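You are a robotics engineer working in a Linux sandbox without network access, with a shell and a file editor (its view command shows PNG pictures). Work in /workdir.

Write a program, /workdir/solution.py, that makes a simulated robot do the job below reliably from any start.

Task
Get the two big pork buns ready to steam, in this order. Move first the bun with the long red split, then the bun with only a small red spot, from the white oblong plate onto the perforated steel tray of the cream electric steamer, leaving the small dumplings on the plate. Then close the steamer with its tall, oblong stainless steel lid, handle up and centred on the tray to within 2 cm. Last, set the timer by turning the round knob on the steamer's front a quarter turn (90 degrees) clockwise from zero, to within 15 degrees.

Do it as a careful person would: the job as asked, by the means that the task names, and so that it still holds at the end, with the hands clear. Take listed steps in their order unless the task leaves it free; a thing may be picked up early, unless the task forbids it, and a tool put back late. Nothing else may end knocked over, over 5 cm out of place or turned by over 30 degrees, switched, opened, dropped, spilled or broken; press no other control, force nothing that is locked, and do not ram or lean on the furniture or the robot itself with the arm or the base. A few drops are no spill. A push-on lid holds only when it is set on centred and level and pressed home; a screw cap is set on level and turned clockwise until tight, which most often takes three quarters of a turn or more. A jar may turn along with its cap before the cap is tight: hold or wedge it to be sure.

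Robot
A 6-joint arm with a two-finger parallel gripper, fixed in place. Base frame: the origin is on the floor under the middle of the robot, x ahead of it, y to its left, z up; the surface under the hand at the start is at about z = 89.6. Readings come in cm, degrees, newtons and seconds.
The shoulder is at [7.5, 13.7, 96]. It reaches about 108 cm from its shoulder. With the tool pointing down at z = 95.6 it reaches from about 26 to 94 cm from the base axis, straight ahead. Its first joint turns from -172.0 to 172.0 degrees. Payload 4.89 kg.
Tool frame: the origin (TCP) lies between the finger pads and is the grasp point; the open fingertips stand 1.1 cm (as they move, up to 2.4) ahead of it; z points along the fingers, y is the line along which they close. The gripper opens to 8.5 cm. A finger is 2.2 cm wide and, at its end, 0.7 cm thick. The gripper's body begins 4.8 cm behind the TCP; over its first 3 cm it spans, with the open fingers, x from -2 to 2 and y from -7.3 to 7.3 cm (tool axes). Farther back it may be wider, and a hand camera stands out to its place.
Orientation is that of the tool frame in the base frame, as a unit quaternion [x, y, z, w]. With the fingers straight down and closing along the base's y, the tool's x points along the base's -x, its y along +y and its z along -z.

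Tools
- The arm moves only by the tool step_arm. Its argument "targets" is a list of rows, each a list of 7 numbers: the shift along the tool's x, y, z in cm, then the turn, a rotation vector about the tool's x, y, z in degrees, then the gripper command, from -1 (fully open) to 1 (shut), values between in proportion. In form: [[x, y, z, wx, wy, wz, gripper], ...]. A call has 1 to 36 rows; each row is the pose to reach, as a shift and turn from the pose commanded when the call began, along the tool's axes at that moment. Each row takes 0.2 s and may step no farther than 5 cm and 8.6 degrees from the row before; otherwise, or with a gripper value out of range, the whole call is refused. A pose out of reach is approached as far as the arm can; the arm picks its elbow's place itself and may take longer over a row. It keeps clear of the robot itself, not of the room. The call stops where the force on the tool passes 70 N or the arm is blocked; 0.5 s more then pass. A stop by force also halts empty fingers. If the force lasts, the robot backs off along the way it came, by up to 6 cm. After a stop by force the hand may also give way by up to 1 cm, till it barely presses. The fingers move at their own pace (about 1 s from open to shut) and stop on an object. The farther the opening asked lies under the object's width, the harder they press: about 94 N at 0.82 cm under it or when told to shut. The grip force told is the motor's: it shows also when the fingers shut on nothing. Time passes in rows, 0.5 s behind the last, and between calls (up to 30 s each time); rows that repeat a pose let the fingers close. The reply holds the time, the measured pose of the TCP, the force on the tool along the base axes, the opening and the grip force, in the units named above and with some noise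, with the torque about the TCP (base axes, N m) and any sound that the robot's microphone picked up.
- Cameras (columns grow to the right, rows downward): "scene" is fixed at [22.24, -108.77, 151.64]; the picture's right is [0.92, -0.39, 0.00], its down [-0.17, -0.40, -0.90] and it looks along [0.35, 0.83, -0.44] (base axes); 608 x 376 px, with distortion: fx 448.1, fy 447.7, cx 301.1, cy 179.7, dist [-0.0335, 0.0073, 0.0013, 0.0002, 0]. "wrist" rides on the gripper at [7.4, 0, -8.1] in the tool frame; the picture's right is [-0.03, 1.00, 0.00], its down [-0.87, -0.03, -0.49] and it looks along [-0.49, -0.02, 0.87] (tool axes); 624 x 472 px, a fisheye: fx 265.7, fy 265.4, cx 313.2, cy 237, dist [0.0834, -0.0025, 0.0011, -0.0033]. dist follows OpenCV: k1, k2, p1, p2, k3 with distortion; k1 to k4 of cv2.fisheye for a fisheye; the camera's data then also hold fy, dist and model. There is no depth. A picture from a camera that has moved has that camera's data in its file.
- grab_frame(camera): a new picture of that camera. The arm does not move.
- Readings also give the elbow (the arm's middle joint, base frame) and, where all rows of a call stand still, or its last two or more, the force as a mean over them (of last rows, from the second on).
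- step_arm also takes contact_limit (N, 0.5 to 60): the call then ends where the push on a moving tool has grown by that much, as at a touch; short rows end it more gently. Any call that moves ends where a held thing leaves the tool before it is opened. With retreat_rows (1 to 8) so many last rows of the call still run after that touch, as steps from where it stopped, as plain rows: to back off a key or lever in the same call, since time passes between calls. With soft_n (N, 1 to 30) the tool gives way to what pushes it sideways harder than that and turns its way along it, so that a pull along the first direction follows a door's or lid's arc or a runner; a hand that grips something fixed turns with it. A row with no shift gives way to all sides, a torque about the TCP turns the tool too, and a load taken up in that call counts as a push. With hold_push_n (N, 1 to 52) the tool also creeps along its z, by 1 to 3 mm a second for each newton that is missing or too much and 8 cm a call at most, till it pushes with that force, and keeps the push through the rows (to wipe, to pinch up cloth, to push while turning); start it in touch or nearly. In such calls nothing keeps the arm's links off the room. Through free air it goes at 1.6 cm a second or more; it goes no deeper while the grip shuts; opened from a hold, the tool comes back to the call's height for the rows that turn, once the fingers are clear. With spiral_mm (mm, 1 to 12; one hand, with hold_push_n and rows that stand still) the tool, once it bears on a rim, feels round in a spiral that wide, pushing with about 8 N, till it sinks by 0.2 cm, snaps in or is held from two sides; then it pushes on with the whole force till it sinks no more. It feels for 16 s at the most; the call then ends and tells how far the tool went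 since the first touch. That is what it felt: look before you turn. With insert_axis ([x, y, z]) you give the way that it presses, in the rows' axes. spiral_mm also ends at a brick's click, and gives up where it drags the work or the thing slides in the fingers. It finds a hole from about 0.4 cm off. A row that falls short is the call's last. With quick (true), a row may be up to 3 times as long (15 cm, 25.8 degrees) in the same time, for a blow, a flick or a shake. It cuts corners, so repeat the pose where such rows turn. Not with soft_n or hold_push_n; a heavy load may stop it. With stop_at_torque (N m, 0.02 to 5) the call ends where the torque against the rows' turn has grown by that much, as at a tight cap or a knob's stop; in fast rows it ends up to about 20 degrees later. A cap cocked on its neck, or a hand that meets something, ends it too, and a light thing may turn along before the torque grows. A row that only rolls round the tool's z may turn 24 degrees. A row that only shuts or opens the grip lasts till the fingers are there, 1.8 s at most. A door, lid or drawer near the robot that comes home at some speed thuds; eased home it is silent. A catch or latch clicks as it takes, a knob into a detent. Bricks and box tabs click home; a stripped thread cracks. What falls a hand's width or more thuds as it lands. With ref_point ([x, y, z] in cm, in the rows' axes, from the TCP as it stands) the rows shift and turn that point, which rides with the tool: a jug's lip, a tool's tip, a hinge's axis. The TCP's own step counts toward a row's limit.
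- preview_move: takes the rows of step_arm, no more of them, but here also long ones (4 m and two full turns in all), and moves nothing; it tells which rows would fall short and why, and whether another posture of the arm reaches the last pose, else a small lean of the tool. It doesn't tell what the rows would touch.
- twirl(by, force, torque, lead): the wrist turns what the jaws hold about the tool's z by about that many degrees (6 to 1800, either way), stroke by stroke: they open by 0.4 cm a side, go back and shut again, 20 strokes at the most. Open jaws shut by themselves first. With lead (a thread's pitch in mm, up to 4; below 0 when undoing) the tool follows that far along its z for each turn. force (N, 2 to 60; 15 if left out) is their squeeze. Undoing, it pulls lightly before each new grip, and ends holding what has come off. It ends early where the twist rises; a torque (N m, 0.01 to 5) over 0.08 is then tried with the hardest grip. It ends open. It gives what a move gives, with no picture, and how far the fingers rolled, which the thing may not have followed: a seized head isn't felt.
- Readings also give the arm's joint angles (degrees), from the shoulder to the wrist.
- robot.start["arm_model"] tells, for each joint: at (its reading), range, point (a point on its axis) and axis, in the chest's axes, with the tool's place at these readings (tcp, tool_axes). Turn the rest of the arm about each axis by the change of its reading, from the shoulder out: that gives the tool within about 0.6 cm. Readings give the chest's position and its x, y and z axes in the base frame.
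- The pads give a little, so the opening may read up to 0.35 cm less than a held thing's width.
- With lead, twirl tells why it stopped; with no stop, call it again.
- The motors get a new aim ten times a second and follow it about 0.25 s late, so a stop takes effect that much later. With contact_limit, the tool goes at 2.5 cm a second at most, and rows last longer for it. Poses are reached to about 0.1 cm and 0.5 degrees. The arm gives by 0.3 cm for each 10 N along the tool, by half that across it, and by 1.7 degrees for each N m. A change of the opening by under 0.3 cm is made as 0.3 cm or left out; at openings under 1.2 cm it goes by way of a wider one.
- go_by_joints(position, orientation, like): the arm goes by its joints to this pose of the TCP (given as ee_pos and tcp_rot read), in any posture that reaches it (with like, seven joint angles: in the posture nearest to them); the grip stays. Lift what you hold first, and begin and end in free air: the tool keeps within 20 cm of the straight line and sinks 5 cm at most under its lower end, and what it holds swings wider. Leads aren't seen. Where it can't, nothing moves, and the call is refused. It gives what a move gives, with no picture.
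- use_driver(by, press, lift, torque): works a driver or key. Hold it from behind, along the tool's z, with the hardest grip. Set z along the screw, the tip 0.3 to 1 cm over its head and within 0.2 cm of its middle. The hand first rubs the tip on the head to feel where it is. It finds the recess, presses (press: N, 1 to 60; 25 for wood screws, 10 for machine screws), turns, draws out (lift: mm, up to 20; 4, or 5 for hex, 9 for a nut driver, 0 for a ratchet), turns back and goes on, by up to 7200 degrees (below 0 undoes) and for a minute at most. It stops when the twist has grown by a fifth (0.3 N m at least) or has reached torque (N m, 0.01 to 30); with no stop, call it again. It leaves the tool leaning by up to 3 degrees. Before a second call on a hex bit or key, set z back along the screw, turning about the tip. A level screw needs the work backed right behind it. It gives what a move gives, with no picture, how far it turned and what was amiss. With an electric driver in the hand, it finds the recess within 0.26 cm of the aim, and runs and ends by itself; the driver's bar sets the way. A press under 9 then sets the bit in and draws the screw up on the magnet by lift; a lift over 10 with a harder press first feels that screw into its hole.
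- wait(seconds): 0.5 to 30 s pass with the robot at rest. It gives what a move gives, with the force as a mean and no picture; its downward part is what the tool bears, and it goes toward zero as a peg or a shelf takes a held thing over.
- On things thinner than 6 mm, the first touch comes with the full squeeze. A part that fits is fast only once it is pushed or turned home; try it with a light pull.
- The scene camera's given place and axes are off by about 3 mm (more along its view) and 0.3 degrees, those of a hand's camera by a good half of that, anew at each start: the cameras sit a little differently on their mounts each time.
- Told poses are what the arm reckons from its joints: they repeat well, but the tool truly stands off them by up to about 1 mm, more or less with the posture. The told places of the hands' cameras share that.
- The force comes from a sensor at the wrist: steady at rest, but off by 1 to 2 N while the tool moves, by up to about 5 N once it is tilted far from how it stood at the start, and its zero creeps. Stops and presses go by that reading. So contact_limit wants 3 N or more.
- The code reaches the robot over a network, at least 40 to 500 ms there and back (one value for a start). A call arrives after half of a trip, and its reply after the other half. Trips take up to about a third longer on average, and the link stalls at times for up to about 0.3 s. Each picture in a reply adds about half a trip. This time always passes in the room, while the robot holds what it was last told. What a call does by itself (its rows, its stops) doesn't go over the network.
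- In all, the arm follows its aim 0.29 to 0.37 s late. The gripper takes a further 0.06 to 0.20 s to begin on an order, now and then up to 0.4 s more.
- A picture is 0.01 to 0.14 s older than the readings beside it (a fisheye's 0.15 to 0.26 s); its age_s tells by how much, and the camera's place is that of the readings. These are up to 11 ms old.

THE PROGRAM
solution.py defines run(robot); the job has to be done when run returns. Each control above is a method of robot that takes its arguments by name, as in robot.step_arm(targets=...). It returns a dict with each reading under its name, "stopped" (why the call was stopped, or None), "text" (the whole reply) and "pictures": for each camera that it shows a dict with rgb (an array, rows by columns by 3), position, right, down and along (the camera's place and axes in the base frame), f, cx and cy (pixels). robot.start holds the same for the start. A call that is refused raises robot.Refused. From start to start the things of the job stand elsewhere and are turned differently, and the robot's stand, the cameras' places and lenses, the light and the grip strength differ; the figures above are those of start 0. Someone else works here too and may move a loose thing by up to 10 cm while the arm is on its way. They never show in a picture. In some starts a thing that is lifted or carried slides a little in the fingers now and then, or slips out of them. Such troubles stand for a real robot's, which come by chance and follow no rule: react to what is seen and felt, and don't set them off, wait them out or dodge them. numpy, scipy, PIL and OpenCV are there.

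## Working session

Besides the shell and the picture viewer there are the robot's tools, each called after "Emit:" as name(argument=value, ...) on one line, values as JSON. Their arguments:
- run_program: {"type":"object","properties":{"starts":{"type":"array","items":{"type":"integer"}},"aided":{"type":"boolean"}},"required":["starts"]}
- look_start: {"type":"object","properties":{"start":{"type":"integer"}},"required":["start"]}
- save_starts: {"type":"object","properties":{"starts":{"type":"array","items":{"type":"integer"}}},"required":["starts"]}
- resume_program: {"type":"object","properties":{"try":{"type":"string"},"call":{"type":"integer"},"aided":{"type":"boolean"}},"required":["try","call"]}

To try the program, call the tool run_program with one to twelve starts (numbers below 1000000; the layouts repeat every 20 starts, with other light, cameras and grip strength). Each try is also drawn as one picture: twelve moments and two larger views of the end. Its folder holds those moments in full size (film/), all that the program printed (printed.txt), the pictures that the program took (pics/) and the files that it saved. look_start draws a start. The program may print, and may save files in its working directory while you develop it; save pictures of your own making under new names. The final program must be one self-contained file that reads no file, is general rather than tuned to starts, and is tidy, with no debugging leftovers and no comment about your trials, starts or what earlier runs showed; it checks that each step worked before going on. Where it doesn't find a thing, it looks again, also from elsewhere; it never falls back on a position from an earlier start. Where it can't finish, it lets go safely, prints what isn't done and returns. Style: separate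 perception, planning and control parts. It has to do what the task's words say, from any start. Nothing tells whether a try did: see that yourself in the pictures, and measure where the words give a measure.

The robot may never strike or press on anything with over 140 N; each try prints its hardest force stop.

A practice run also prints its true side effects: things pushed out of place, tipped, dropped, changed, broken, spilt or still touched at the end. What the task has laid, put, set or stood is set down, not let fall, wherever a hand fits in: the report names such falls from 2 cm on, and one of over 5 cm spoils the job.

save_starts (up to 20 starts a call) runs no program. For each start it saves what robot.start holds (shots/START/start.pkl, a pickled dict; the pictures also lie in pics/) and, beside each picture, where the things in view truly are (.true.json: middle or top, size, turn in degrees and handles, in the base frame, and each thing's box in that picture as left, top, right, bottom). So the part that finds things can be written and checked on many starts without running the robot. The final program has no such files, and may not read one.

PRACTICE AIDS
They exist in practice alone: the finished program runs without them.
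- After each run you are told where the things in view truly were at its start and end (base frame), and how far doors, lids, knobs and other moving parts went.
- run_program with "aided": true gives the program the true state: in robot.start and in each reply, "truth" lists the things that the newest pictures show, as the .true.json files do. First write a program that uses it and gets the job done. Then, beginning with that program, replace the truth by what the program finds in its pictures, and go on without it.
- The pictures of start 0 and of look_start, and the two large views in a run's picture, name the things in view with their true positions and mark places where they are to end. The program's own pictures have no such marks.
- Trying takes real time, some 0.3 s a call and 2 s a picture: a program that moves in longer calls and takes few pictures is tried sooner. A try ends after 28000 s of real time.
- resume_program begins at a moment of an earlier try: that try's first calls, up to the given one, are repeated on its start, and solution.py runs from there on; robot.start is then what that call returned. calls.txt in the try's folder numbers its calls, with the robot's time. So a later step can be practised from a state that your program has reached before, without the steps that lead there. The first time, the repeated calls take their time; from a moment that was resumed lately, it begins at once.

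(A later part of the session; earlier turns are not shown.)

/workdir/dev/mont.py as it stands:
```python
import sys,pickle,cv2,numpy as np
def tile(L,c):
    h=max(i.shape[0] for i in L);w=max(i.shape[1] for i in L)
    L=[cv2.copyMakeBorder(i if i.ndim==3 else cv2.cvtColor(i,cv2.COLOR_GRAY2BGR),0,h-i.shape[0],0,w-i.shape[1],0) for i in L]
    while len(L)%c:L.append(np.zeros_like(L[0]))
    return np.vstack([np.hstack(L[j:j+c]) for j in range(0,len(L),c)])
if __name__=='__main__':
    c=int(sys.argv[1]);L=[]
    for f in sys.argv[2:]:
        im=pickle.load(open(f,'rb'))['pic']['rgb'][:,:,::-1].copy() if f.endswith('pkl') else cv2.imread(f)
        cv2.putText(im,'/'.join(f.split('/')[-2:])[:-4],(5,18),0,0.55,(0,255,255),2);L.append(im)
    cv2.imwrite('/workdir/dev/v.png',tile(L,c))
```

```bash
cd /workdir/dev; ls; cat s1.py
```

```text
M.pkl
X.pkl
aided.py
base.py
cam.py
kin.py
m_scene_0.png
m_scene_1.png
m_scene_2.png
m_wrist_0.png
m_wrist_1.png
m_wrist_2.png
mont.py
reach.py
s1.py
s2.py
sol.py
summ.py
t1.py
t10.py
t11.py
t12.py
t13.py
t2.py
t3.py
t4.py
t5.py
t6.py
t7.py
t8.py
t9.py
tl.py
v.png
"""Load two pork buns into a steamer, close its lid and set its timer.

The file has four parts: geometry, perception, planning and control. Lengths are in cm and
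angles in degrees, in the robot's base frame unless said otherwise.
"""
from dataclasses import astuple, dataclass, replace

import cv2
import numpy as np
from scipy.spatial.transform import Rotation

# ======================================================================================
# Geometry
# ======================================================================================

UP = np.array([0.0, 0.0, 1.0])
TOOL_DOWN = np.diag([-1.0, 1.0, -1.0])
MAX_OPENING = 8.5


def rot(vector):
    """Rotation matrix of a rotation vector."""
    return Rotation.from_rotvec(np.asarray(vector, float), degrees=True).as_matrix()


def rot_x(angle):
    return rot([angle, 0, 0])


def rot_y(angle):
    return rot([0, angle, 0])


def rot_z(angle):
    return rot([0, 0, angle])


def rot_vector(matrix):
    return Rotation.from_matrix(matrix).as_rotvec(degrees=True)


def wrap(angle, period=360.0):
    return (angle + period / 2) % period - period / 2


def unit(vectors):
    return vectors / (np.linalg.norm(vectors, axis=-1, keepdims=True) + 1e-12)


def level_distance(a, b):
    return float(np.hypot(a[0] - b[0], a[1] - b[1]))


def fingertip_lead(opening):
    """How far the fingertips stand ahead of the TCP at this opening."""
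    return 2.4 - 1.3 * (opening / MAX_OPENING) ** 2.5


@dataclass(frozen=True)
class Pose:
    """Place and axes of the tool or of a thing; scale is a thing's size over its model's."""
    place: np.ndarray
    axes: np.ndarray
    scale: float = 1.0

    def at(self, points):
        return self.place + self.scale * np.asarray(points, float) @ self.axes.T

    def local(self, points):
        return (np.asarray(points, float) - self.place) @ self.axes / self.scale

    def shifted(self, by):
        return replace(self, place=self.place + np.asarray(by, float))

    def backed(self, distance):
        return self.shifted(-distance * self.axes[:, 2])

    def at_height(self, z):
        return self.shifted((z - self.place[2]) * UP)

    @property
    def yaw(self):
        return float(np.degrees(np.arctan2(self.axes[1, 0], self.axes[0, 0])))

    @property
    def tilt(self):
        return float(np.degrees(np.arccos(np.clip(self.axes[2, 2], -1, 1))))


# ======================================================================================
# Perception: pictures
# ======================================================================================

class View:
    """A picture of the wrist's fisheye camera, with the tool's pose and opening at that time.

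    mount corrects the camera's told place, along the tool's axes.
    """

    def __init__(self, picture, tool, opening, mount=(0, 0, 0), mask_gripper=True):
        self.tool, self.opening = tool, opening
        self.rgb = cv2.GaussianBlur(np.asarray(picture["rgb"], np.float32), (0, 0), 0.7)
        self.gray = self.rgb.mean(axis=2)
        self.focal = np.array([picture["f"], picture["fy"]])
        self.centre = np.array([picture["cx"], picture["cy"]])
        self.dist = np.array(picture["dist"], float)
        self.place = np.array(picture["position"], float) + tool.axes @ mount
        self.axes = np.array([picture[k] for k in ("right", "down", "along")], float).T
        self.clear = self._clear_mask() if mask_gripper else np.ones_like(self.gray)

    def project(self, points):
        q = (np.asarray(points, float) - self.place) @ self.axes
        radius = np.hypot(q[..., 0], q[..., 1]) + 1e-9
        angle = np.minimum(np.arctan2(radius, q[..., 2]), 1.5)
        bent = angle * np.polyval([*self.dist[::-1], 1.0], angle ** 2)
        return q[..., :2] * (bent / radius)[..., None] * self.focal + self.centre

    def rays(self, pixels):
        normed = ((np.asarray(pixels, float) - self.centre) / self.focal).reshape(-1, 1, 2)
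        flat = cv2.fisheye.undistortPoints(normed, np.eye(3), self.dist)[:, 0]
        return unit(np.column_stack([flat, np.ones(len(flat))]) @ self.axes.T)

    def sees(self, points):
        return sample(self.clear, self.project(points)) > 0.99

    def _clear_mask(self):
        """1 where the picture shows the room, 0 on the gripper and outside the lens's circle."""
        rows, columns = np.indices(self.gray.shape)
        radius = np.hypot(columns - self.centre[0], rows - self.centre[1]) / self.focal[0]
        hidden = (radius > 1.17).astype(np.uint8)
        half, tip = self.opening / 2, fingertip_lead(self.opening)
        # Each piece of the gripper spans two cross-sections: (half width, y from, y to, z).
        pieces = [((1.15, half, half + 0.9, tip), (1.15, half, half + 1.6, tip - 4.0)),
                  ((1.9, half, half + 3.0, tip - 4.0), (2.0, 0.5, 7.3, -7.0)),
                  ((2.0, 0.0, 4.0, -5.0), (3.8, 0.0, 7.3, -8.0))]
        for side in (-1, 1):
            for piece in pieces:
                corners = [(x, side * y, z) for width, y0, y1, z in piece
                           for x in (-width, width) for y in np.linspace(y0, y1, 4)]
                pixels = self.project(self.tool.at(corners)).round().astype(np.int32)
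                cv2.fillConvexPoly(hidden, cv2.convexHull(pixels), 1)
        hidden[[0, -1], :] = hidden[:, [0, -1]] = 1
        return 1 - cv2.dilate(hidden, np.ones((11, 11), np.uint8)).astype(np.float32)


def sample(image, pixels):
    """Values of a picture at an array of (column, row) places."""
    pixels = np.asarray(pixels, np.float32)
    grid = pixels.reshape(-1, pixels.shape[-2] if pixels.ndim > 1 else 1, 2)
    values = cv2.remap(image, grid, None, cv2.INTER_LINEAR)
    return values.reshape(pixels.shape[:-1] + image.shape[2:])


def level_grid(middle, half_size, pitch):
    """Points of a level square; columns run along x and rows along y."""
    steps = np.arange(-half_size, half_size + pitch / 2, pitch)
    x, y = np.meshgrid(steps, steps)
    return np.asarray(middle, float) + np.stack([x, y, np.zeros_like(x)], axis=-1)


# ======================================================================================
# Perception: outlines of rigid things
# ======================================================================================

@dataclass(frozen=True)
class Outline:
    """Points on a thing's edges, each with the edge's direction and its brighter side.

    A rounded edge is given by its centre line; bulge is its radius, toward the brighter side.
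    """
    points: np.ndarray
    along: np.ndarray
    bright: np.ndarray
    bulge: np.ndarray

    def __add__(self, other):
        return Outline(*(np.concatenate(pair) for pair in zip(astuple(self), astuple(other))))

    def only(self, chosen):
        return Outline(*(field[chosen] for field in astuple(self)))

    def placed(self, place, axes=np.eye(3)):
        return Outline(self.points @ axes.T + place, self.along @ axes.T, self.bright @ axes.T,
                       self.bulge)

    def seen_from(self, eye):
        """The points where sight lines from the eye graze the edges."""
        normals = unit(np.cross(self.along, self.points - eye))
        normals *= np.sign((normals * self.bright).sum(axis=1))[:, None]
        return self.points + self.bulge[:, None] * normals


def straight_edge(start, end, bright, spacing=0.5, bulge=0.0):
    start, end = np.array(start, float), np.array(end, float)
    count = round(np.linalg.norm(end - start) / spacing) + 1
    return Outline(np.linspace(start, end, count), np.tile(unit(end - start), (count, 1)),
                   np.tile(np.array(bright, float), (count, 1)), np.full(count, bulge))


def rounded_oblong(length, width, radius, bright_inside, spacing=0.5, bulge=0.0):
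    """Outline in the xy plane, with its length along x."""
    points, normals = [], []
    inner = np.array([length / 2 - radius, width / 2 - radius])
    corners = inner * np.array([[1, 1], [-1, 1], [-1, -1], [1, -1]])
    for k, corner in enumerate(corners):
        count = max(1, round(radius * np.pi / 2 / spacing))
        for angle in (k + (np.arange(count) + 0.5) / count) * np.pi / 2:
            normals.append([np.cos(angle), np.sin(angle)])
            points.append(corner)
        side = corners[(k + 1) % 4] - corner
        count = round(np.linalg.norm(side) / spacing)
        for step in range(count):
            normals.append([np.cos((k + 1) * np.pi / 2), np.sin((k + 1) * np.pi / 2)])
            points.append(corner + side * (step + 0.5) / count)
    points, normals = (np.pad(np.array(a), ((0, 0), (0, 1))) for a in (points, normals))
    return Outline(points + radius * normals, np.cross(UP, normals),
                   -normals if bright_inside else normals, np.full(len(points), bulge))


def search_outlines(view, outlines, middle, half_size, count=3):
    """Likely level poses, at the height of middle, of a thing made of level outlines."""
    pitch = 0.4
    reach = int(max(np.hypot(*o.points[:, :2].T).max() for o in outlines) / pitch) + 2
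    grid = level_grid(middle, half_size + reach * pitch, pitch)
    fields = []
    for outline in outlines:
        pixels = view.project(grid + outline.points[0, 2] * UP)
        image = cv2.GaussianBlur(np.log(sample(view.gray, pixels) + 20), (0, 0), 0.8)
        slope = np.dstack(np.gradient(image)[::-1])
        slope /= np.linalg.norm(slope, axis=2, keepdims=True) + 0.04
        fields.append((slope * sample(view.clear, pixels)[..., None]).astype(np.float32))
    yaws = np.arange(-90, 90, 3.0)
    scores = []
    for yaw in yaws:
        score = 0
        for outline, field in zip(outlines, fields):
            turned = outline.placed(0, rot_z(yaw))
            cells = np.round(turned.points[:, :2] / pitch).astype(int) + reach
            kernel = np.zeros((2 * reach + 1, 2 * reach + 1, 2), np.float32)
            np.add.at(kernel, (cells[:, 1], cells[:, 0]), turned.bright[:, :2] / len(cells))
            score = score + cv2.matchTemplate(field, kernel, cv2.TM_CCORR)
        scores.append(score)
    best, best_yaw = np.max(scores, axis=0), np.argmax(scores, axis=0)
    poses = []
    for _ in range(count):
        row, column = np.unravel_index(best.argmax(), best.shape)
        poses.append(Pose(grid[row + reach, column + reach], rot_z(yaws[best_yaw[row, column]])))
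        cv2.circle(best, (int(column), int(row)), 5, -9, -1)
    return poses


@dataclass(frozen=True)
class EdgeMatch:
    """For each point of an outline: where its edge lies in a picture, and how distinct it is."""
    view: View
    points: np.ndarray
    pixels: np.ndarray
    across: np.ndarray
    weights: np.ndarray
    in_view: np.ndarray

    def misses(self, pose, nudge=0.0):
        """Pixels by which the points, at this pose, lie on the bright side of their edges."""
        offsets = self.view.project(pose.at(self.points + nudge)) - self.pixels
        return (offsets * self.across).sum(axis=1)


def match_edges(view, outline, pose, span):
    """Look across each point of the outline, up to span cm, for its edge in the picture."""
    local = outline.seen_from(pose.local(view.place))
    points = pose.at(local)
    pixels = view.project(points)
    along = unit(view.project(pose.at(local + 0.05 * outline.along)) - pixels)
    across = np.stack([-along[:, 1], along[:, 0]], axis=1)
    to_bright = view.project(pose.at(local + 0.05 * outline.bright)) - pixels
    across *= np.sign((across * to_bright).sum(axis=1))[:, None]
    spans = np.clip(span * view.focal[0] / np.linalg.norm(points - view.place, axis=1), 1.5, 25)
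    steps = np.arange(-2 * np.ceil(spans.max()) - 4, 2 * np.ceil(spans.max()) + 5) / 2
    lines = pixels[:, None] + steps[None, :, None] * across[:, None]
    values = sample(view.gray, lines)
    steps = steps[1:-1]
    rise = (values[:, 2:] - values[:, :-2]) * (sample(view.clear, lines)[:, 1:-1] > 0.99)
    contrast = rise / (values[:, 1:-1] + 25)
    peaks = (rise >= np.roll(rise, 1, axis=1)) & (rise > np.roll(rise, -1, axis=1))
    nearness = np.clip(1 - 0.6 * (steps / spans[:, None]) ** 2, 0, None)
    merit = (np.sqrt(np.clip(contrast, 0, None)) * nearness * peaks)[:, 1:-1]
    index, best = np.arange(len(points)), merit.argmax(axis=1) + 1
    before, peak, after = (rise[index, best + k] for k in (-1, 0, 1))
    between = np.clip((after - before) / (2 * (2 * peak - before - after) + 1e-6), -0.5, 0.5)
    found = pixels + (steps[best] + between / 2)[:, None] * across
    weights = np.clip((contrast[index, best] - 0.025) / 0.06, 0, 1) * (merit.max(axis=1) > 0)
    in_view = view.sees(points)
    return EdgeMatch(view, local, found, across, weights * in_view, in_view)


@dataclass(frozen=True)
class Fit:
    """A fitted pose and the share of the visible outline that the pictures confirm."""
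    pose: Pose
    support: float


def fit_outline(views, outline, guess, spans=(0.8, 0.5, 0.3, 0.2, 0.2),
                shift=(5.0, 5.0, 1.0), tilt=0.0, yaw=20.0, scale=0.0):
    """Fit a thing's outline to its edges in the views, by robust least squares.

    shift (along the thing's axes), tilt, yaw and scale tell how far the guess may be off.
    """
    spread = np.array([*shift, tilt, tilt, yaw, scale])
    free = np.flatnonzero(spread)
    prior = 1 / spread[free] ** 2

    def moved(x):
        return Pose(guess.at(x[:3]), guess.axes @ rot(x[3:6]), guess.scale + x[6])

    def misses(x):
        pose = moved(x)
        return np.concatenate([match.misses(pose) for match in matches])

    x = np.zeros(len(spread))
    for span in spans:
        matches = [match_edges(view, outline, moved(x), span) for view in views]
        strength = np.concatenate([match.weights for match in matches])
        for _ in range(3):
            miss = misses(x)
            slopes = np.stack([(misses(x + 1e-3 * np.eye(len(x))[k]) - miss) / 1e-3
                               for k in free], axis=1)
            weighted = slopes.T * strength / (1 + (miss / (8 * span)) ** 2) ** 2
            x[free] -= np.linalg.solve(weighted @ slopes + np.diag(prior),
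                                       weighted @ miss + prior * x[free])
    confirmed = (np.abs(misses(x)) < 1.5) & (strength > 0.2)
    in_view = sum(match.in_view.sum() for match in matches)
    return Fit(moved(x), float(confirmed.sum() / max(in_view, 0.4 * len(confirmed))))
```

```bash
cd /workdir/dev; cat s2.py
```

```text
def pad_edges(side):
    """Tip and far edge of a fully open finger pad, in the tool's axes."""
    y, tip = side * MAX_OPENING / 2, fingertip_lead(MAX_OPENING)
    return (straight_edge([-0.85, y, tip], [0.7, y, tip], [0, -side, 1], 0.08)
            + straight_edge([-1.1, y, tip - 0.4], [-1.1, y, tip - 3.2], [-1, -side, 0], 0.15))


PADS = pad_edges(-1) + pad_edges(1)


def measure_mount(picture, tool):
    """The camera's offset from its told place, from how it sees the open pads; or None."""
    view = View(picture, tool, MAX_OPENING, mask_gripper=False)
    fit = fit_outline([view], PADS, tool, spans=(0.6, 0.4, 0.2, 0.1), yaw=0.15)
    offset = -tool.local(fit.pose.place)
    return offset if fit.support > 0.85 and np.linalg.norm(offset) < 1.2 else None


# ======================================================================================
# Perception: the steamer
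# ======================================================================================

# The steamer's frame: origin in the middle of the tray's top, x from the front to the back.
STEAMER_HEIGHT = 12.7
TRAY = rounded_oblong(25.2, 17.25, 2.35, True).placed([0, 0, 0.15])
PANEL_AXES = np.array([[0, 0, -1], [-1, 0, 0], [0, 1, 0]], float)
PANEL = (rounded_oblong(5.9, 2.5, 0.2, False, 0.2).placed([-14.94, -3.33, -4.32], PANEL_AXES)
         + rounded_oblong(2.8, 1.82, 0.9, False, 0.2).placed([-15.07, -5.06, -7.31], PANEL_AXES))
KNOB_FACE = np.array([-16.9, 3.64, -5.35])
KNOB_WIDTH = 3.1
POINTER_AT_ZERO = -135.0


def best_fit(view, outline, guesses, least_support, **limits):
    fits = [fit_outline([view], outline, guess, **limits) for guess in guesses]
    best = max(fits, key=lambda fit: fit.support)
    return best.pose if best.support >= least_support else None


def find_steamer(view, middle, half_size):
    """Search around middle for the tray; the steamer's front is the end toward the robot."""
    return best_fit(view, TRAY, search_outlines(view, [TRAY], middle, half_size), 0.8)


def measure_steamer(views, guess):
    """Pose and size of the steamer from close views of its tray; or None."""
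    fit = fit_outline(views, TRAY, guess, spans=(1.5, 0.8, 0.5, 0.3, 0.2), scale=0.03)
    if abs(fit.pose.scale - 1) < 0.015:
        fit = fit_outline(views, TRAY, replace(fit.pose, scale=1.0))
    return fit.pose if fit.support > 0.7 else None


def track_steamer(view, steamer):
    """The steamer's pose if it still stands there, else where it has been moved; or None."""
    fit = fit_outline([view], TRAY, steamer, shift=(5, 5, 0))
    if fit.support > 0.6 and level_distance(fit.pose.place, steamer.place) < 0.3:
        return steamer
    guesses = [replace(guess, scale=steamer.scale)
               for guess in search_outlines(view, [TRAY], steamer.place, 14)]
    return best_fit(view, TRAY, guesses, 0.75, shift=(5, 5, 0))


def measure_panel(views, steamer):
    """The steamer's pose refined by the display and start button beside the knob; or None."""
    fit = fit_outline(views, PANEL, steamer, spans=(1.2, 0.6, 0.3, 0.2, 0.2),
                      shift=(1, 1, 0.1), yaw=0)
    return fit.pose if fit.support > 0.7 else None


def read_timer(view, steamer):
    """The knob's clockwise turn from zero, by the red pointer on its face; or None."""
    grid = level_grid([0, 0, 0], 1.5, 0.04)
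    face = grid[..., :2]
    colour = np.log(sample(view.rgb, view.project(steamer.at(KNOB_FACE + grid @ PANEL_AXES.T))) + 8)
    on_face = np.linalg.norm(face, axis=2) < 1.45
    redness = colour[..., 0] - colour[..., 1]
    redness = (redness - np.median(redness[on_face])) * on_face
    if redness.max() < 0.07:
        return None
    _, labels = cv2.connectedComponents((redness > 0.4 * redness.max()).astype(np.uint8))
    pointer = labels == labels.flat[redness.argmax()]
    if pointer.sum() < 20:
        return None
    middle = np.average(face[pointer], axis=0, weights=redness[pointer])
    spreads, directions = np.linalg.eigh(np.cov(face[pointer].T, aweights=redness[pointer]))
    if spreads[1] < 2 * spreads[0]:
        return None
    right, up = directions[:, 1] * np.sign(directions[:, 1] @ middle)
    return float(wrap(np.degrees(np.arctan2(right, up))) - POINTER_AT_ZERO)


# ======================================================================================
# Perception: the lid
# ======================================================================================

# The lid's frame: origin in the middle of its foot, x along its length; the handle runs along y.
LID_HANDLE = np.array([0.0, 0.0, 16.8])
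LID_SEAT = np.array([0.0, 0.0, -1.0])
GASKET = (rounded_oblong(23.13, 16.46, 2.07, True, bulge=0.54).placed([0, 0, 10.94])
          + rounded_oblong(24.47, 17.59, 2.59, False, bulge=-0.46).placed([0, 0, 11.24]))
LID_FROM_AFAR = [rounded_oblong(22.0, 15.4, 1.5, True).placed([0, 0, 10.9]),
                 rounded_oblong(26.4, 18.6, 3.0, False).placed([0, 0, 10.0]),
                 rounded_oblong(2.3, 9.6, 0.5, True).placed([0, 0, 16.9])]


def find_lid(view, middle, half_size):
    """Search for the lid, standing handle up around middle; or None."""
    guesses = search_outlines(view, LID_FROM_AFAR, middle, half_size)
    return best_fit(view, GASKET, guesses, 0.62, tilt=1.0)


def measure_lid(views, guess, scale=0.0):
    """Pose of the lid from close views; or None."""
    fit = fit_outline(views, GASKET, guess, spans=(0.8, 0.5, 0.4, 0.3, 0.2, 0.2), tilt=3.0,
                      scale=scale)
    return fit.pose if fit.support > 0.62 else None


class HeldLid:
    """Follows the lid in the fingers, against a view taken while it still stood."""

    def __init__(self, view, lid):
        match = match_edges(view, GASKET, lid, 0.2)
        misses = match.misses(lid)
        slopes = (match.misses(lid, 0.01 * GASKET.bright) - misses) / 0.01
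        points = match.points - (misses / np.maximum(slopes, 1.0))[:, None] * GASKET.bright
        seen = replace(GASKET, points=points - LID_HANDLE, bulge=0 * GASKET.bulge)
        self.outline = seen.only(match.weights > 0.2)
        self._remember(view.tool, replace(lid, place=lid.at(LID_HANDLE)))

    def _remember(self, tool, handle):
        self.in_tool = Pose(tool.local(handle.place), tool.axes.T @ handle.axes, handle.scale)

    def _handle(self, tool):
        return Pose(tool.at(self.in_tool.place), tool.axes @ self.in_tool.axes, self.in_tool.scale)

    def update(self, view):
        """Measure anew how the lid hangs; tells whether it was recognised."""
        handle = self._handle(view.tool)
        guesses = [replace(handle.shifted(slide * view.tool.axes[:, 2]),
                           axes=handle.axes @ rot_y(swing))
                   for swing in (0, -5, 5) for slide in (0, 1)]
        found = best_fit(view, self.outline, guesses, 0.6, shift=(0.01, 1, 1), tilt=5.0, yaw=2.0)
        if found is not None:
            self._remember(view.tool, found)
        return found is not None

    def pose(self, tool):
        handle = self._handle(tool)
        return replace(handle, place=handle.at(-LID_HANDLE))

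    def tool_for(self, lid):
        """The tool's pose that brings the lid's foot to this pose."""
        axes = lid.axes @ self.in_tool.axes.T
        handle = replace(lid, scale=self.in_tool.scale).at(LID_HANDLE)
        return Pose(handle - axes @ self.in_tool.place, axes)


# ======================================================================================
# Perception: the buns
# ======================================================================================

BUN_RADII = (2.85, 3.0, 3.15)
BUN_FLATNESS = 0.69
BUN_CENTRE_HEIGHT = 1.6
PLATE_FLOOR = 0.6
MARK_HEIGHT = 1.7
LEAST_LIKENESS = 0.7


@dataclass(frozen=True)
class Bun:
    """A bun's middle and radius, how bun-like it looks and its red mark's length (0: not seen)."""
    centre: np.ndarray
    radius: float
    likeness: float
    mark: float = 0.0


class DoughMap:
    """The colours and rims in a view, free of the camera's colour cast."""

    def __init__(self, view):
        self.view = view
        light = view.rgb[(view.clear > 0) & (view.gray > 60) & (view.rgb.max(axis=2) < 245)]
        cast = np.median(light / light.mean(axis=1, keepdims=True), axis=0) if len(light) else 1.0
        red, green, blue = np.moveaxis(np.log(view.rgb / cast + 8).astype(np.float32), 2, 0)
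        self.light = (red + green) / 2
        self.yellow = self.light - blue
        self.red = red - green
        # Dough is more yellow than the plate, the tray and the counter, and less than the paper.
        self.dough = np.interp(self.yellow, [0.02, 0.08, 0.3, 0.42], [0, 1, 1, 0]).astype(np.float32)
        tensor = 0
        for channel, noise, blur in ((self.light, 0.015, 0.6), (self.yellow, 0.005, 1.2)):
            gy, gx = np.gradient(cv2.GaussianBlur(channel, (0, 0), blur) / noise)
            tensor = tensor + np.dstack([gx * gx - gy * gy, 2 * gx * gy, gx * gx + gy * gy])
        self.rims = (tensor[..., :2] / (tensor[..., 2:] + 1)).astype(np.float32)

    def red_marks(self, height):
        """Place and length of each small red patch, taken to lie at this height; longest first."""
        view = self.view
        red = (self.red > 0.27) & (self.yellow > 0.15) & (view.clear > 0)
        count, labels = cv2.connectedComponents(red.astype(np.uint8))
        marks = []
        for label in range(1, count):
            rows, columns = np.nonzero(labels == label)
            if len(rows) < 5 or self.red[rows, columns].max() < 0.34:
                continue
            rays = view.rays(np.stack([columns, rows], axis=1))
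            if rays[:, 2].max() > -0.3:
                continue
            points = view.place + rays * ((height - view.place[2]) / rays[:, 2])[:, None]
            length = 4 * np.sqrt(np.linalg.eigvalsh(np.cov(points.T))[-1])
            if 0.5 < length < 7:
                marks.append((points.mean(axis=0), float(length)))
        return sorted(marks, key=lambda mark: -mark[1])

    def likeness(self, centres, radius):
        """For each centre: how well a round, cream-coloured body with a clear rim shows there."""
        view, radii = self.view, radius * np.array([1, 1, BUN_FLATNESS])
        sight = ((view.place - centres) / radii)[:, None]
        nearness = 1 / (sight ** 2).sum(axis=2, keepdims=True)
        sideways = unit(np.cross(sight, [1.0, 0.1, 0.0]))
        angles = np.linspace(0, 2 * np.pi, 48, endpoint=False)[:, None]
        ring = np.cos(angles) * sideways + np.sin(angles) * unit(np.cross(sight, sideways))
        contour = (sight * nearness + np.sqrt(np.abs(1 - nearness)) * ring) * radii
        middle = view.project(centres)[:, None]
        spokes = view.project(centres[:, None] + contour) - middle
        tx, ty = np.moveaxis(unit(np.roll(spokes, 1, axis=1) - np.roll(spokes, -1, axis=1)), 2, 0)
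        direction = np.stack([ty * ty - tx * tx, -2 * tx * ty], axis=-1)

        def on_ring(image, share):
            return sample(image, middle + share * spokes)

        rim = np.max([cv2.blur((on_ring(self.rims, share) * direction).sum(axis=2), (3, 1))
                      * (1 - 40 * (share - 1) ** 2) for share in (0.92, 0.96, 1, 1.04, 1.08)], axis=0)
        body = (0.25 * on_ring(self.dough, 0.5) + 0.55 * on_ring(self.dough, 0.9)
                - 0.3 * on_ring(self.dough, 1.12))
        shade = np.tanh((on_ring(self.light, 0.9) - on_ring(self.light, 1.12)) / 0.15)
        seen = on_ring(view.clear, 1.0)
        return ((rim + body + 0.3 * shade) * seen).mean(axis=1) / np.maximum(seen.mean(axis=1), 0.9)


def fit_bun(maps, guess, reach):
    """The best fitting bun within reach of the guess, at its height."""
    def around(middle, half_size, pitch):
        grid = level_grid(middle, half_size, pitch).reshape(-1, 3)
        return grid[np.linalg.norm(grid - middle, axis=1) <= half_size]

    def likeness(centres, radius):
        return np.mean([dough_map.likeness(centres, radius) for dough_map in maps], axis=0)

    centres = around(guess, reach, 0.3)
    centres = around(centres[likeness(centres, BUN_RADII[1]).argmax()], 0.6, 0.12)
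    scores = np.array([likeness(centres, radius) for radius in BUN_RADII])
    weights = np.exp((scores - scores.max()) / 0.02)
    weights /= weights.sum()
    return Bun(weights.sum(axis=0) @ centres, float(weights.sum(axis=1) @ BUN_RADII),
               float(scores.max()))


def find_buns(view, height):
    """The buns that show a red mark, with their middles taken to lie at this height."""
    dough_map = DoughMap(view)
    buns = []
    for place, length in dough_map.red_marks(height + MARK_HEIGHT)[:12]:
        bun = fit_bun([dough_map], place - MARK_HEIGHT * UP, 2.7)
        if bun.likeness > LEAST_LIKENESS and all(level_distance(bun.centre, other.centre) > 4
                                                 for other in buns):
            buns.append(replace(bun, mark=length))
    return buns
```

```bash
cd /workdir/dev; cat base.py aided.py tl.py reach.py
```

```text
import numpy as np, cv2, pickle
from scipy.spatial.transform import Rotation as Rot
def rz(a):return Rot.from_euler('z',a,degrees=True).as_matrix()
def ry(a):return Rot.from_euler('y',a,degrees=True).as_matrix()
def rx(a):return Rot.from_euler('x',a,degrees=True).as_matrix()
DOWN=np.diag([-1.,1,-1])
np.set_printoptions(precision=2,suppress=True,linewidth=170)
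class Hand:
    def __init__(s,robot):
        s.robot=robot; s.last=robot.start; s.grip=-1.0; s.shots=[]; s.T={}
        s.note(robot.start)
    def note(s,r):
        if 'ee_pos' in r: s.last=r
        t=r.get('truth') or []
        if isinstance(t,dict): t=t.get('things',[])
        for x in t: s.T[x['name']]=x
        return r
    @property
    def p(s):return np.array(s.last['ee_pos'],float)
    @property
    def R(s):return Rot.from_quat(s.last['tcp_rot']).as_matrix()
    def move(s,p,R=None,step=4.,turn=8.,**kw):
        p0,R0=s.p,s.R
        R=R0 if R is None else R
        d=R0.T@(np.array(p,float)-p0); w=np.degrees(Rot.from_matrix(R0.T@R).as_rotvec())
        n=int(np.ceil(max(np.linalg.norm(d)/step,np.linalg.norm(w)/turn,1)))
        n=min(n,33)
        sp=np.r_[.5,np.ones(n-1),.5,0] if n>2 else np.r_[np.ones(n),0]
        rows=[[*map(float,d*k),*map(float,w*k),s.grip] for k in np.cumsum(sp)/sp.sum()]
        r=s.note(s.robot.step_arm(targets=rows,**kw))
        if r['stopped']:print(r['stopped'][:70])
        return r
    def jaws(s,w,n=1):
        s.grip=float(np.clip(1-2*w/8.5,-1,1))
        return s.note(s.robot.step_arm(targets=[[0,0,0,0,0,0,s.grip]]*n))
    def look(s,name,cam='wrist'):
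        r=s.note(s.robot.grab_frame(camera=cam))
        pickle.dump(dict(pic=r['pictures'][cam],T=dict(s.T),p=s.p,R=s.R,w=s.last['grip_width']),open(name+'.pkl','wb'))
        return r
    def say(s,t=''):
        l=s.last
        print(t,'t',l['time'],s.p,'F',l['ft_force'],'M',l['moment'],'w',l['grip_width'],'ff',l['finger_force'])
import numpy as np, cv2, pickle
from scipy.spatial.transform import Rotation as Rot
def rz(a):return Rot.from_euler('z',a,degrees=True).as_matrix()
def ry(a):return Rot.from_euler('y',a,degrees=True).as_matrix()
def rx(a):return Rot.from_euler('x',a,degrees=True).as_matrix()
DOWN=np.diag([-1.,1,-1])
np.set_printoptions(precision=2,suppress=True,linewidth=170)
class Hand:
    def __init__(s,robot):
        s.robot=robot; s.last=robot.start; s.grip=-1.0; s.shots=[]; s.T={}
        s.note(robot.start)
    def note(s,r):
        if 'ee_pos' in r: s.last=r
        t=r.get('truth') or []
        if isinstance(t,dict): t=t.get('things',[])
        for x in t: s.T[x['name']]=x
        return r
    @property
    def p(s):return np.array(s.last['ee_pos'],float)
    @property
    def R(s):return Rot.from_quat(s.last['tcp_rot']).as_matrix()
    def move(s,p,R=None,step=4.,turn=8.,**kw):
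        p0,R0=s.p,s.R
        R=R0 if R is None else R
        d=R0.T@(np.array(p,float)-p0); w=np.degrees(Rot.from_matrix(R0.T@R).as_rotvec())
        n=int(np.ceil(max(np.linalg.norm(d)/step,np.linalg.norm(w)/turn,1)))
        n=min(n,33)
        sp=np.r_[.5,np.ones(n-1),.5,0] if n>2 else np.r_[np.ones(n),0]
        rows=[[*map(float,d*k),*map(float,w*k),s.grip] for k in np.cumsum(sp)/sp.sum()]
        r=s.note(s.robot.step_arm(targets=rows,**kw))
        if r['stopped']:print(r['stopped'][:70])
        return r
    def jaws(s,w,n=1):
        s.grip=float(np.clip(1-2*w/8.5,-1,1))
        return s.note(s.robot.step_arm(targets=[[0,0,0,0,0,0,s.grip]]*n))
    def look(s,name,cam='wrist'):
        r=s.note(s.robot.grab_frame(camera=cam))
        pickle.dump(dict(pic=r['pictures'][cam],T=dict(s.T),p=s.p,R=s.R,w=s.last['grip_width']),open(name+'.pkl','wb'))
        return r
    def say(s,t=''):
        l=s.last
        print(t,'t',l['time'],s.p,'F',l['ft_force'],'M',l['moment'],'w',l['grip_width'],'ff',l['finger_force'])
def S(t):return {k:v for k,v in t.items() if k in('centre','yaw','tilt','now')}
def run(robot):
    import io,contextlib
    with open('log.txt','w') as f, contextlib.redirect_stdout(f): job(robot)
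def job(robot):
    h=Hand(robot);T=h.T
    h.move([62,-25,128],DOWN);h.look('over')
    def tray():
        k=T['steamer timer knob']; t=T['steaming tray']; t=np.array(t['top']) if 'top' in t else np.array(t['centre'])-[0,0,.05]
        d=t-k['centre'];return t,rz(np.degrees(np.arctan2(d[1],d[0]))+12.7)
    t,Z=tray()
    G=ry(-20)@rz(90)@DOWN
    h.move(t+Z@[-4,0,18],Z@ry(-17)@DOWN);h.look('tray1')
    h.move(t+Z@[-2,4,15],Z@G);h.look('tray2')
    h.move(t+Z@[-4,0,15],Z@ry(-20)@DOWN)
    h.move(t+Z@[-2,-4,15],Z@ry(-20)@rz(-70)@DOWN);h.look('tray3')
    for name,tilt,w0,w1,off in (('split pork bun',0,7.2,4.4,2),('round pork bun',12,6.6,3.9,-5)):
      for att in range(3):
        n=name[:5]+'_%d_'%att
        b=np.array(T[name]['centre']);R=Z@ry(-tilt)@DOWN
        h.move([b[0]-4,b[1]+5,114],Z@DOWN);h.look(n+'high')
        b=np.array(T[name]['centre'])
        h.move(b-14*R[:,2]+Z@[0,-3,0],R);h.look(n+'mid')
        for i in range(3):
            b=np.array(T[name]['centre'])
            h.move(b-5.5*R[:,2],R);h.look(n+'low%d'%i)
            if np.linalg.norm(b-T[name]['centre'])<.5:break
            print('MOVED',b,T[name]['centre'])
        b=np.array(T[name]['centre'])
        h.jaws(w0)
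        h.move(b+[0,0,1.2],R,step=1,contact_limit=5);h.say('down')
        h.jaws(w1);h.say('grip')
        h.move(h.p-4*R[:,2],step=1);h.say('up');h.look(n+'up');print(S(T[name]))
        if np.linalg.norm(h.p-T[name]['centre'])>3.5:
            print('LOST');h.jaws(8.5);h.move([*h.p[:2],114]);continue
        t,Z=tray()
        h.move([b[0]-3,b[1],t[2]+7],R,step=2);h.say('top');h.look(n+'top')
        R=Z@ry(-12)@DOWN
        h.move(t+Z@[-9,0,7],R,step=2);h.look(n+'front')
        t,Z=tray();g=t+Z@[off,0,2.75]
        h.move(g+[0,0,2],R,step=2);h.look(n+'hover');print(S(T[name]));h.say()
        if np.linalg.norm(h.p-T[name]['centre'])>3.5:
            print('LOST');h.jaws(8.5);h.move([h.p[0]-4,h.p[1],114]);continue
        h.move(g,R,step=.3,contact_limit=3);h.say('placed')
        h.jaws(w0+.3)
        h.move(h.p+[-1,0,6]);h.grip=-1.
        h.move(t+Z@[-4,0,18],Z@ry(-17)@DOWN);h.look(n+'done');print(S(T[name]))
        break
    N='stainless steel steamer lid'
    for att in range(3):
        n='lid_%d_'%att
        h.move([55,-40,130],DOWN);h.look(n+'over')
        L=T[N]; l=np.array(L['handles'][0]); ly=(L['yaw']+90)%180-90
        h.move(l+rz(ly)@[5,0,14],rz(ly)@DOWN);h.look(n+'above')
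        for i in range(3):
            L=T[N]; l=np.array(L['handles'][0]); ly=(L['yaw']+90)%180-90
            R=rz(ly-90)@G
            h.move(l-4*R[:,2],R);h.look(n+'near%d'%i)
            if np.linalg.norm(l-T[N]['handles'][0])<.5:break
            print('MOVED',l,T[N]['handles'][0])
        h.jaws(6)
        h.move(l,R,step=1,contact_limit=6);h.say('at handle')
        h.jaws(0,2);h.say('shut');h.look(n+'grip')
        h.move(h.p+[0,0,2],R,step=1);h.say('lift');h.look(n+'up');print(S(T[N]))
        top=t[2]+16.8-1+7
        h.move([*h.p[:2],top],R,step=2);h.say('lift')
        if h.last['grip_width']<1 or h.last['stopped']:
            print('LOST',h.last['text']);h.jaws(8.5);h.move([*h.p[:2],top]);continue
        R=Z@G
        h.move([*(t+Z@[-28,0,0])[:2],top],R,step=2.5,turn=4);h.say('front');h.look(n+'front');print(S(T[N]))
        t,Z=tray();R=Z@G
        h.move([*(t+Z@[-5,0,0])[:2],top],R,step=2);h.say('over')
        h.move([*t[:2],top-3.5],R,step=1);h.say('over');h.look(n+'hover');print(S(T[N]))
        if h.last['grip_width']<1:
            print('LOST');h.jaws(8.5);continue
        e=t-(2*np.array(T[N]['centre'])-T[N]['handles'][0]);e[2]=0
        h.move(h.p+np.clip(e,-3,3),R)
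        h.move(h.p+[0,0,-5],R,step=.3,contact_limit=10);h.say('seated');h.look(n+'seat');print(S(T[N]),t)
        h.jaws(7,2);h.move(h.p-6*R[:,2],R);h.look(n+'off');print(S(T[N]))
        break
    h.grip=-.3
    h.move(t+Z@[-30,0,24],Z@DOWN)
    N='steamer timer knob'
    kn=np.array(T[N]['centre'])
    R=Z@ry(-80)@rz(180)@DOWN
    p=kn+Z@[-14,0,14]
    j=list(h.last['joint angles'])
    r=h.note(robot.go_by_joints(position=list(map(float,p)),orientation=list(map(float,Rot.from_matrix(R).as_quat())),like=[j[0],0,0,120,20,-90,0]));print(r['joint angles'])
    h.look('k14')
    h.move(kn+Z@[-9,-5,1],R);h.look('k9')
    t,Z=tray();kn=np.array(T[N]['centre'])
    def pose(a,d):
        Q=Z@rx(a);return kn+Q@[-d,0,0.15],Q@ry(-80)@rz(180)@DOWN
    h.move(*pose(0,5));h.look('k5')
    h.move(*pose(-45,5),contact_limit=5);h.say('rolled');h.look('kroll')
    h.move(*pose(-45,1.7),step=.5,contact_limit=5);h.say('in')
    h.jaws(2.7);h.say()
    for a in (-15,15,45):
        h.move(*pose(a,1.7),turn=5);h.say('a%d'%a)
    h.jaws(5.5);h.move(*pose(45,5));h.look('kroll2');h.move(*pose(0,7));h.look('kend');print(S(T[N]))
import sys,pickle,glob,time,os
sys.path.insert(0,'/workdir/dev')
src=''.join(open(f).read() for f in sorted(glob.glob('/workdir/dev/s[0-9].py')))
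open('/workdir/dev/sol.py','w').write(src)
from sol import *
from mont import tile
np.set_printoptions(precision=2,suppress=True,linewidth=170)
LN='stainless steel steamer lid'
def load(f,mount=np.zeros(3),**k):
    d=pickle.load(open(f,'rb'));v=View(d['pic'],Pose(d['p'],d['R']),d['w'],mount,**k);v.T=d.get('T');v.raw=d['pic']['rgb'];return v
def true_tray(T):
    k=T['steamer timer knob']; t=T['steaming tray']; t=np.array(t['top']) if 'top' in t else np.array(t['centre'])-[0,0,.05]
    d=t-k['centre'];return Pose(t,rot_z(np.degrees(np.arctan2(d[1],d[0]))+12.9))
def true_lid(T):
    L=T[LN];c=np.array(L['centre']);u=unit(np.array(L['handles'][0])-c)
    return Pose(c-8.6*u,rot(np.degrees(np.cross(UP,u)))@rot_z(wrap(L['yaw']-90+45,180)-45))
def draw(v,ol,pose,im=None,col=(0,255,0),k=1):
    if im is None: im=cv2.resize(v.raw[:,:,::-1],None,fx=k,fy=k,interpolation=cv2.INTER_CUBIC)
    for p in v.project(pose.at(ol.points if hasattr(ol,'points') else ol)): cv2.circle(im,tuple(np.round((p+.5)*k-.5).astype(int)),0 if k<2 else 1,col,-1)
    return im
def show(L,c,k=1):
    a=tile(L,c);cv2.imwrite('/workdir/dev/v.png',cv2.resize(a,None,fx=k,fy=k,interpolation=cv2.INTER_AREA))
RUNS=sorted(glob.glob('/workdir/runs/006_*'))
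def mount_of(D,names=('over','tray1','tray2','tray3','split_0_high','split_0_mid')):
    o=[]
    for n in names:
        d=pickle.load(open(f'{D}/{n}.pkl','rb'));m=measure_mount(d['pic'],Pose(d['p'],d['R']))
        if m is not None:o.append(m)
    return np.median(o,0)
from kin import *
def need(p,R):
    W=p-24.2*R[:,2]-np.array([6,0,96.])
    r=np.hypot(*W[:2]); a=np.arctan2(W[1],W[0])-np.arcsin(13.4/r)
    n=np.array([-np.sin(a),np.cos(a),0]); 
    u=np.cross(R[:,2],n); s=np.linalg.norm(u);u/=s
    w1=W-10*u-13.4*n
    return np.linalg.norm(w1)
if __name__=='__main__':
  np.set_printoptions(precision=1,suppress=True,linewidth=150)
  a=Arm(pickle.load(open('shots/0/start.pkl','rb')))
  n=a.ax[1]; pr=lambda v:np.linalg.norm(v-n*(v@n))
  print(pr(a.pt[3]-a.pt[1]),pr(a.pt[4]-a.pt[3]),need(a.tcp,a.R),pr(a.pt[4]-a.pt[1]),(a.pt[6]-a.pt[0])@n)
  for (x,y,z,yaw) in [(91,4.6,101.9,6),(90.5,-12.3,102.1,-4),(90.2,-1.8,103.5,1),(87.4,4,103.4,4),(84.1,1.1,102.3,3)]:
    print(x,y)
    for fwd in (0,5,10,15,20,30,45):
        print('  fwd',fwd,np.array([need(np.array([x,y,z+15]),rz(yaw)@ry(-fwd)@rz(90)@ry(t)@DOWN) for t in (0,15,30,45,60,70,80)]))
```

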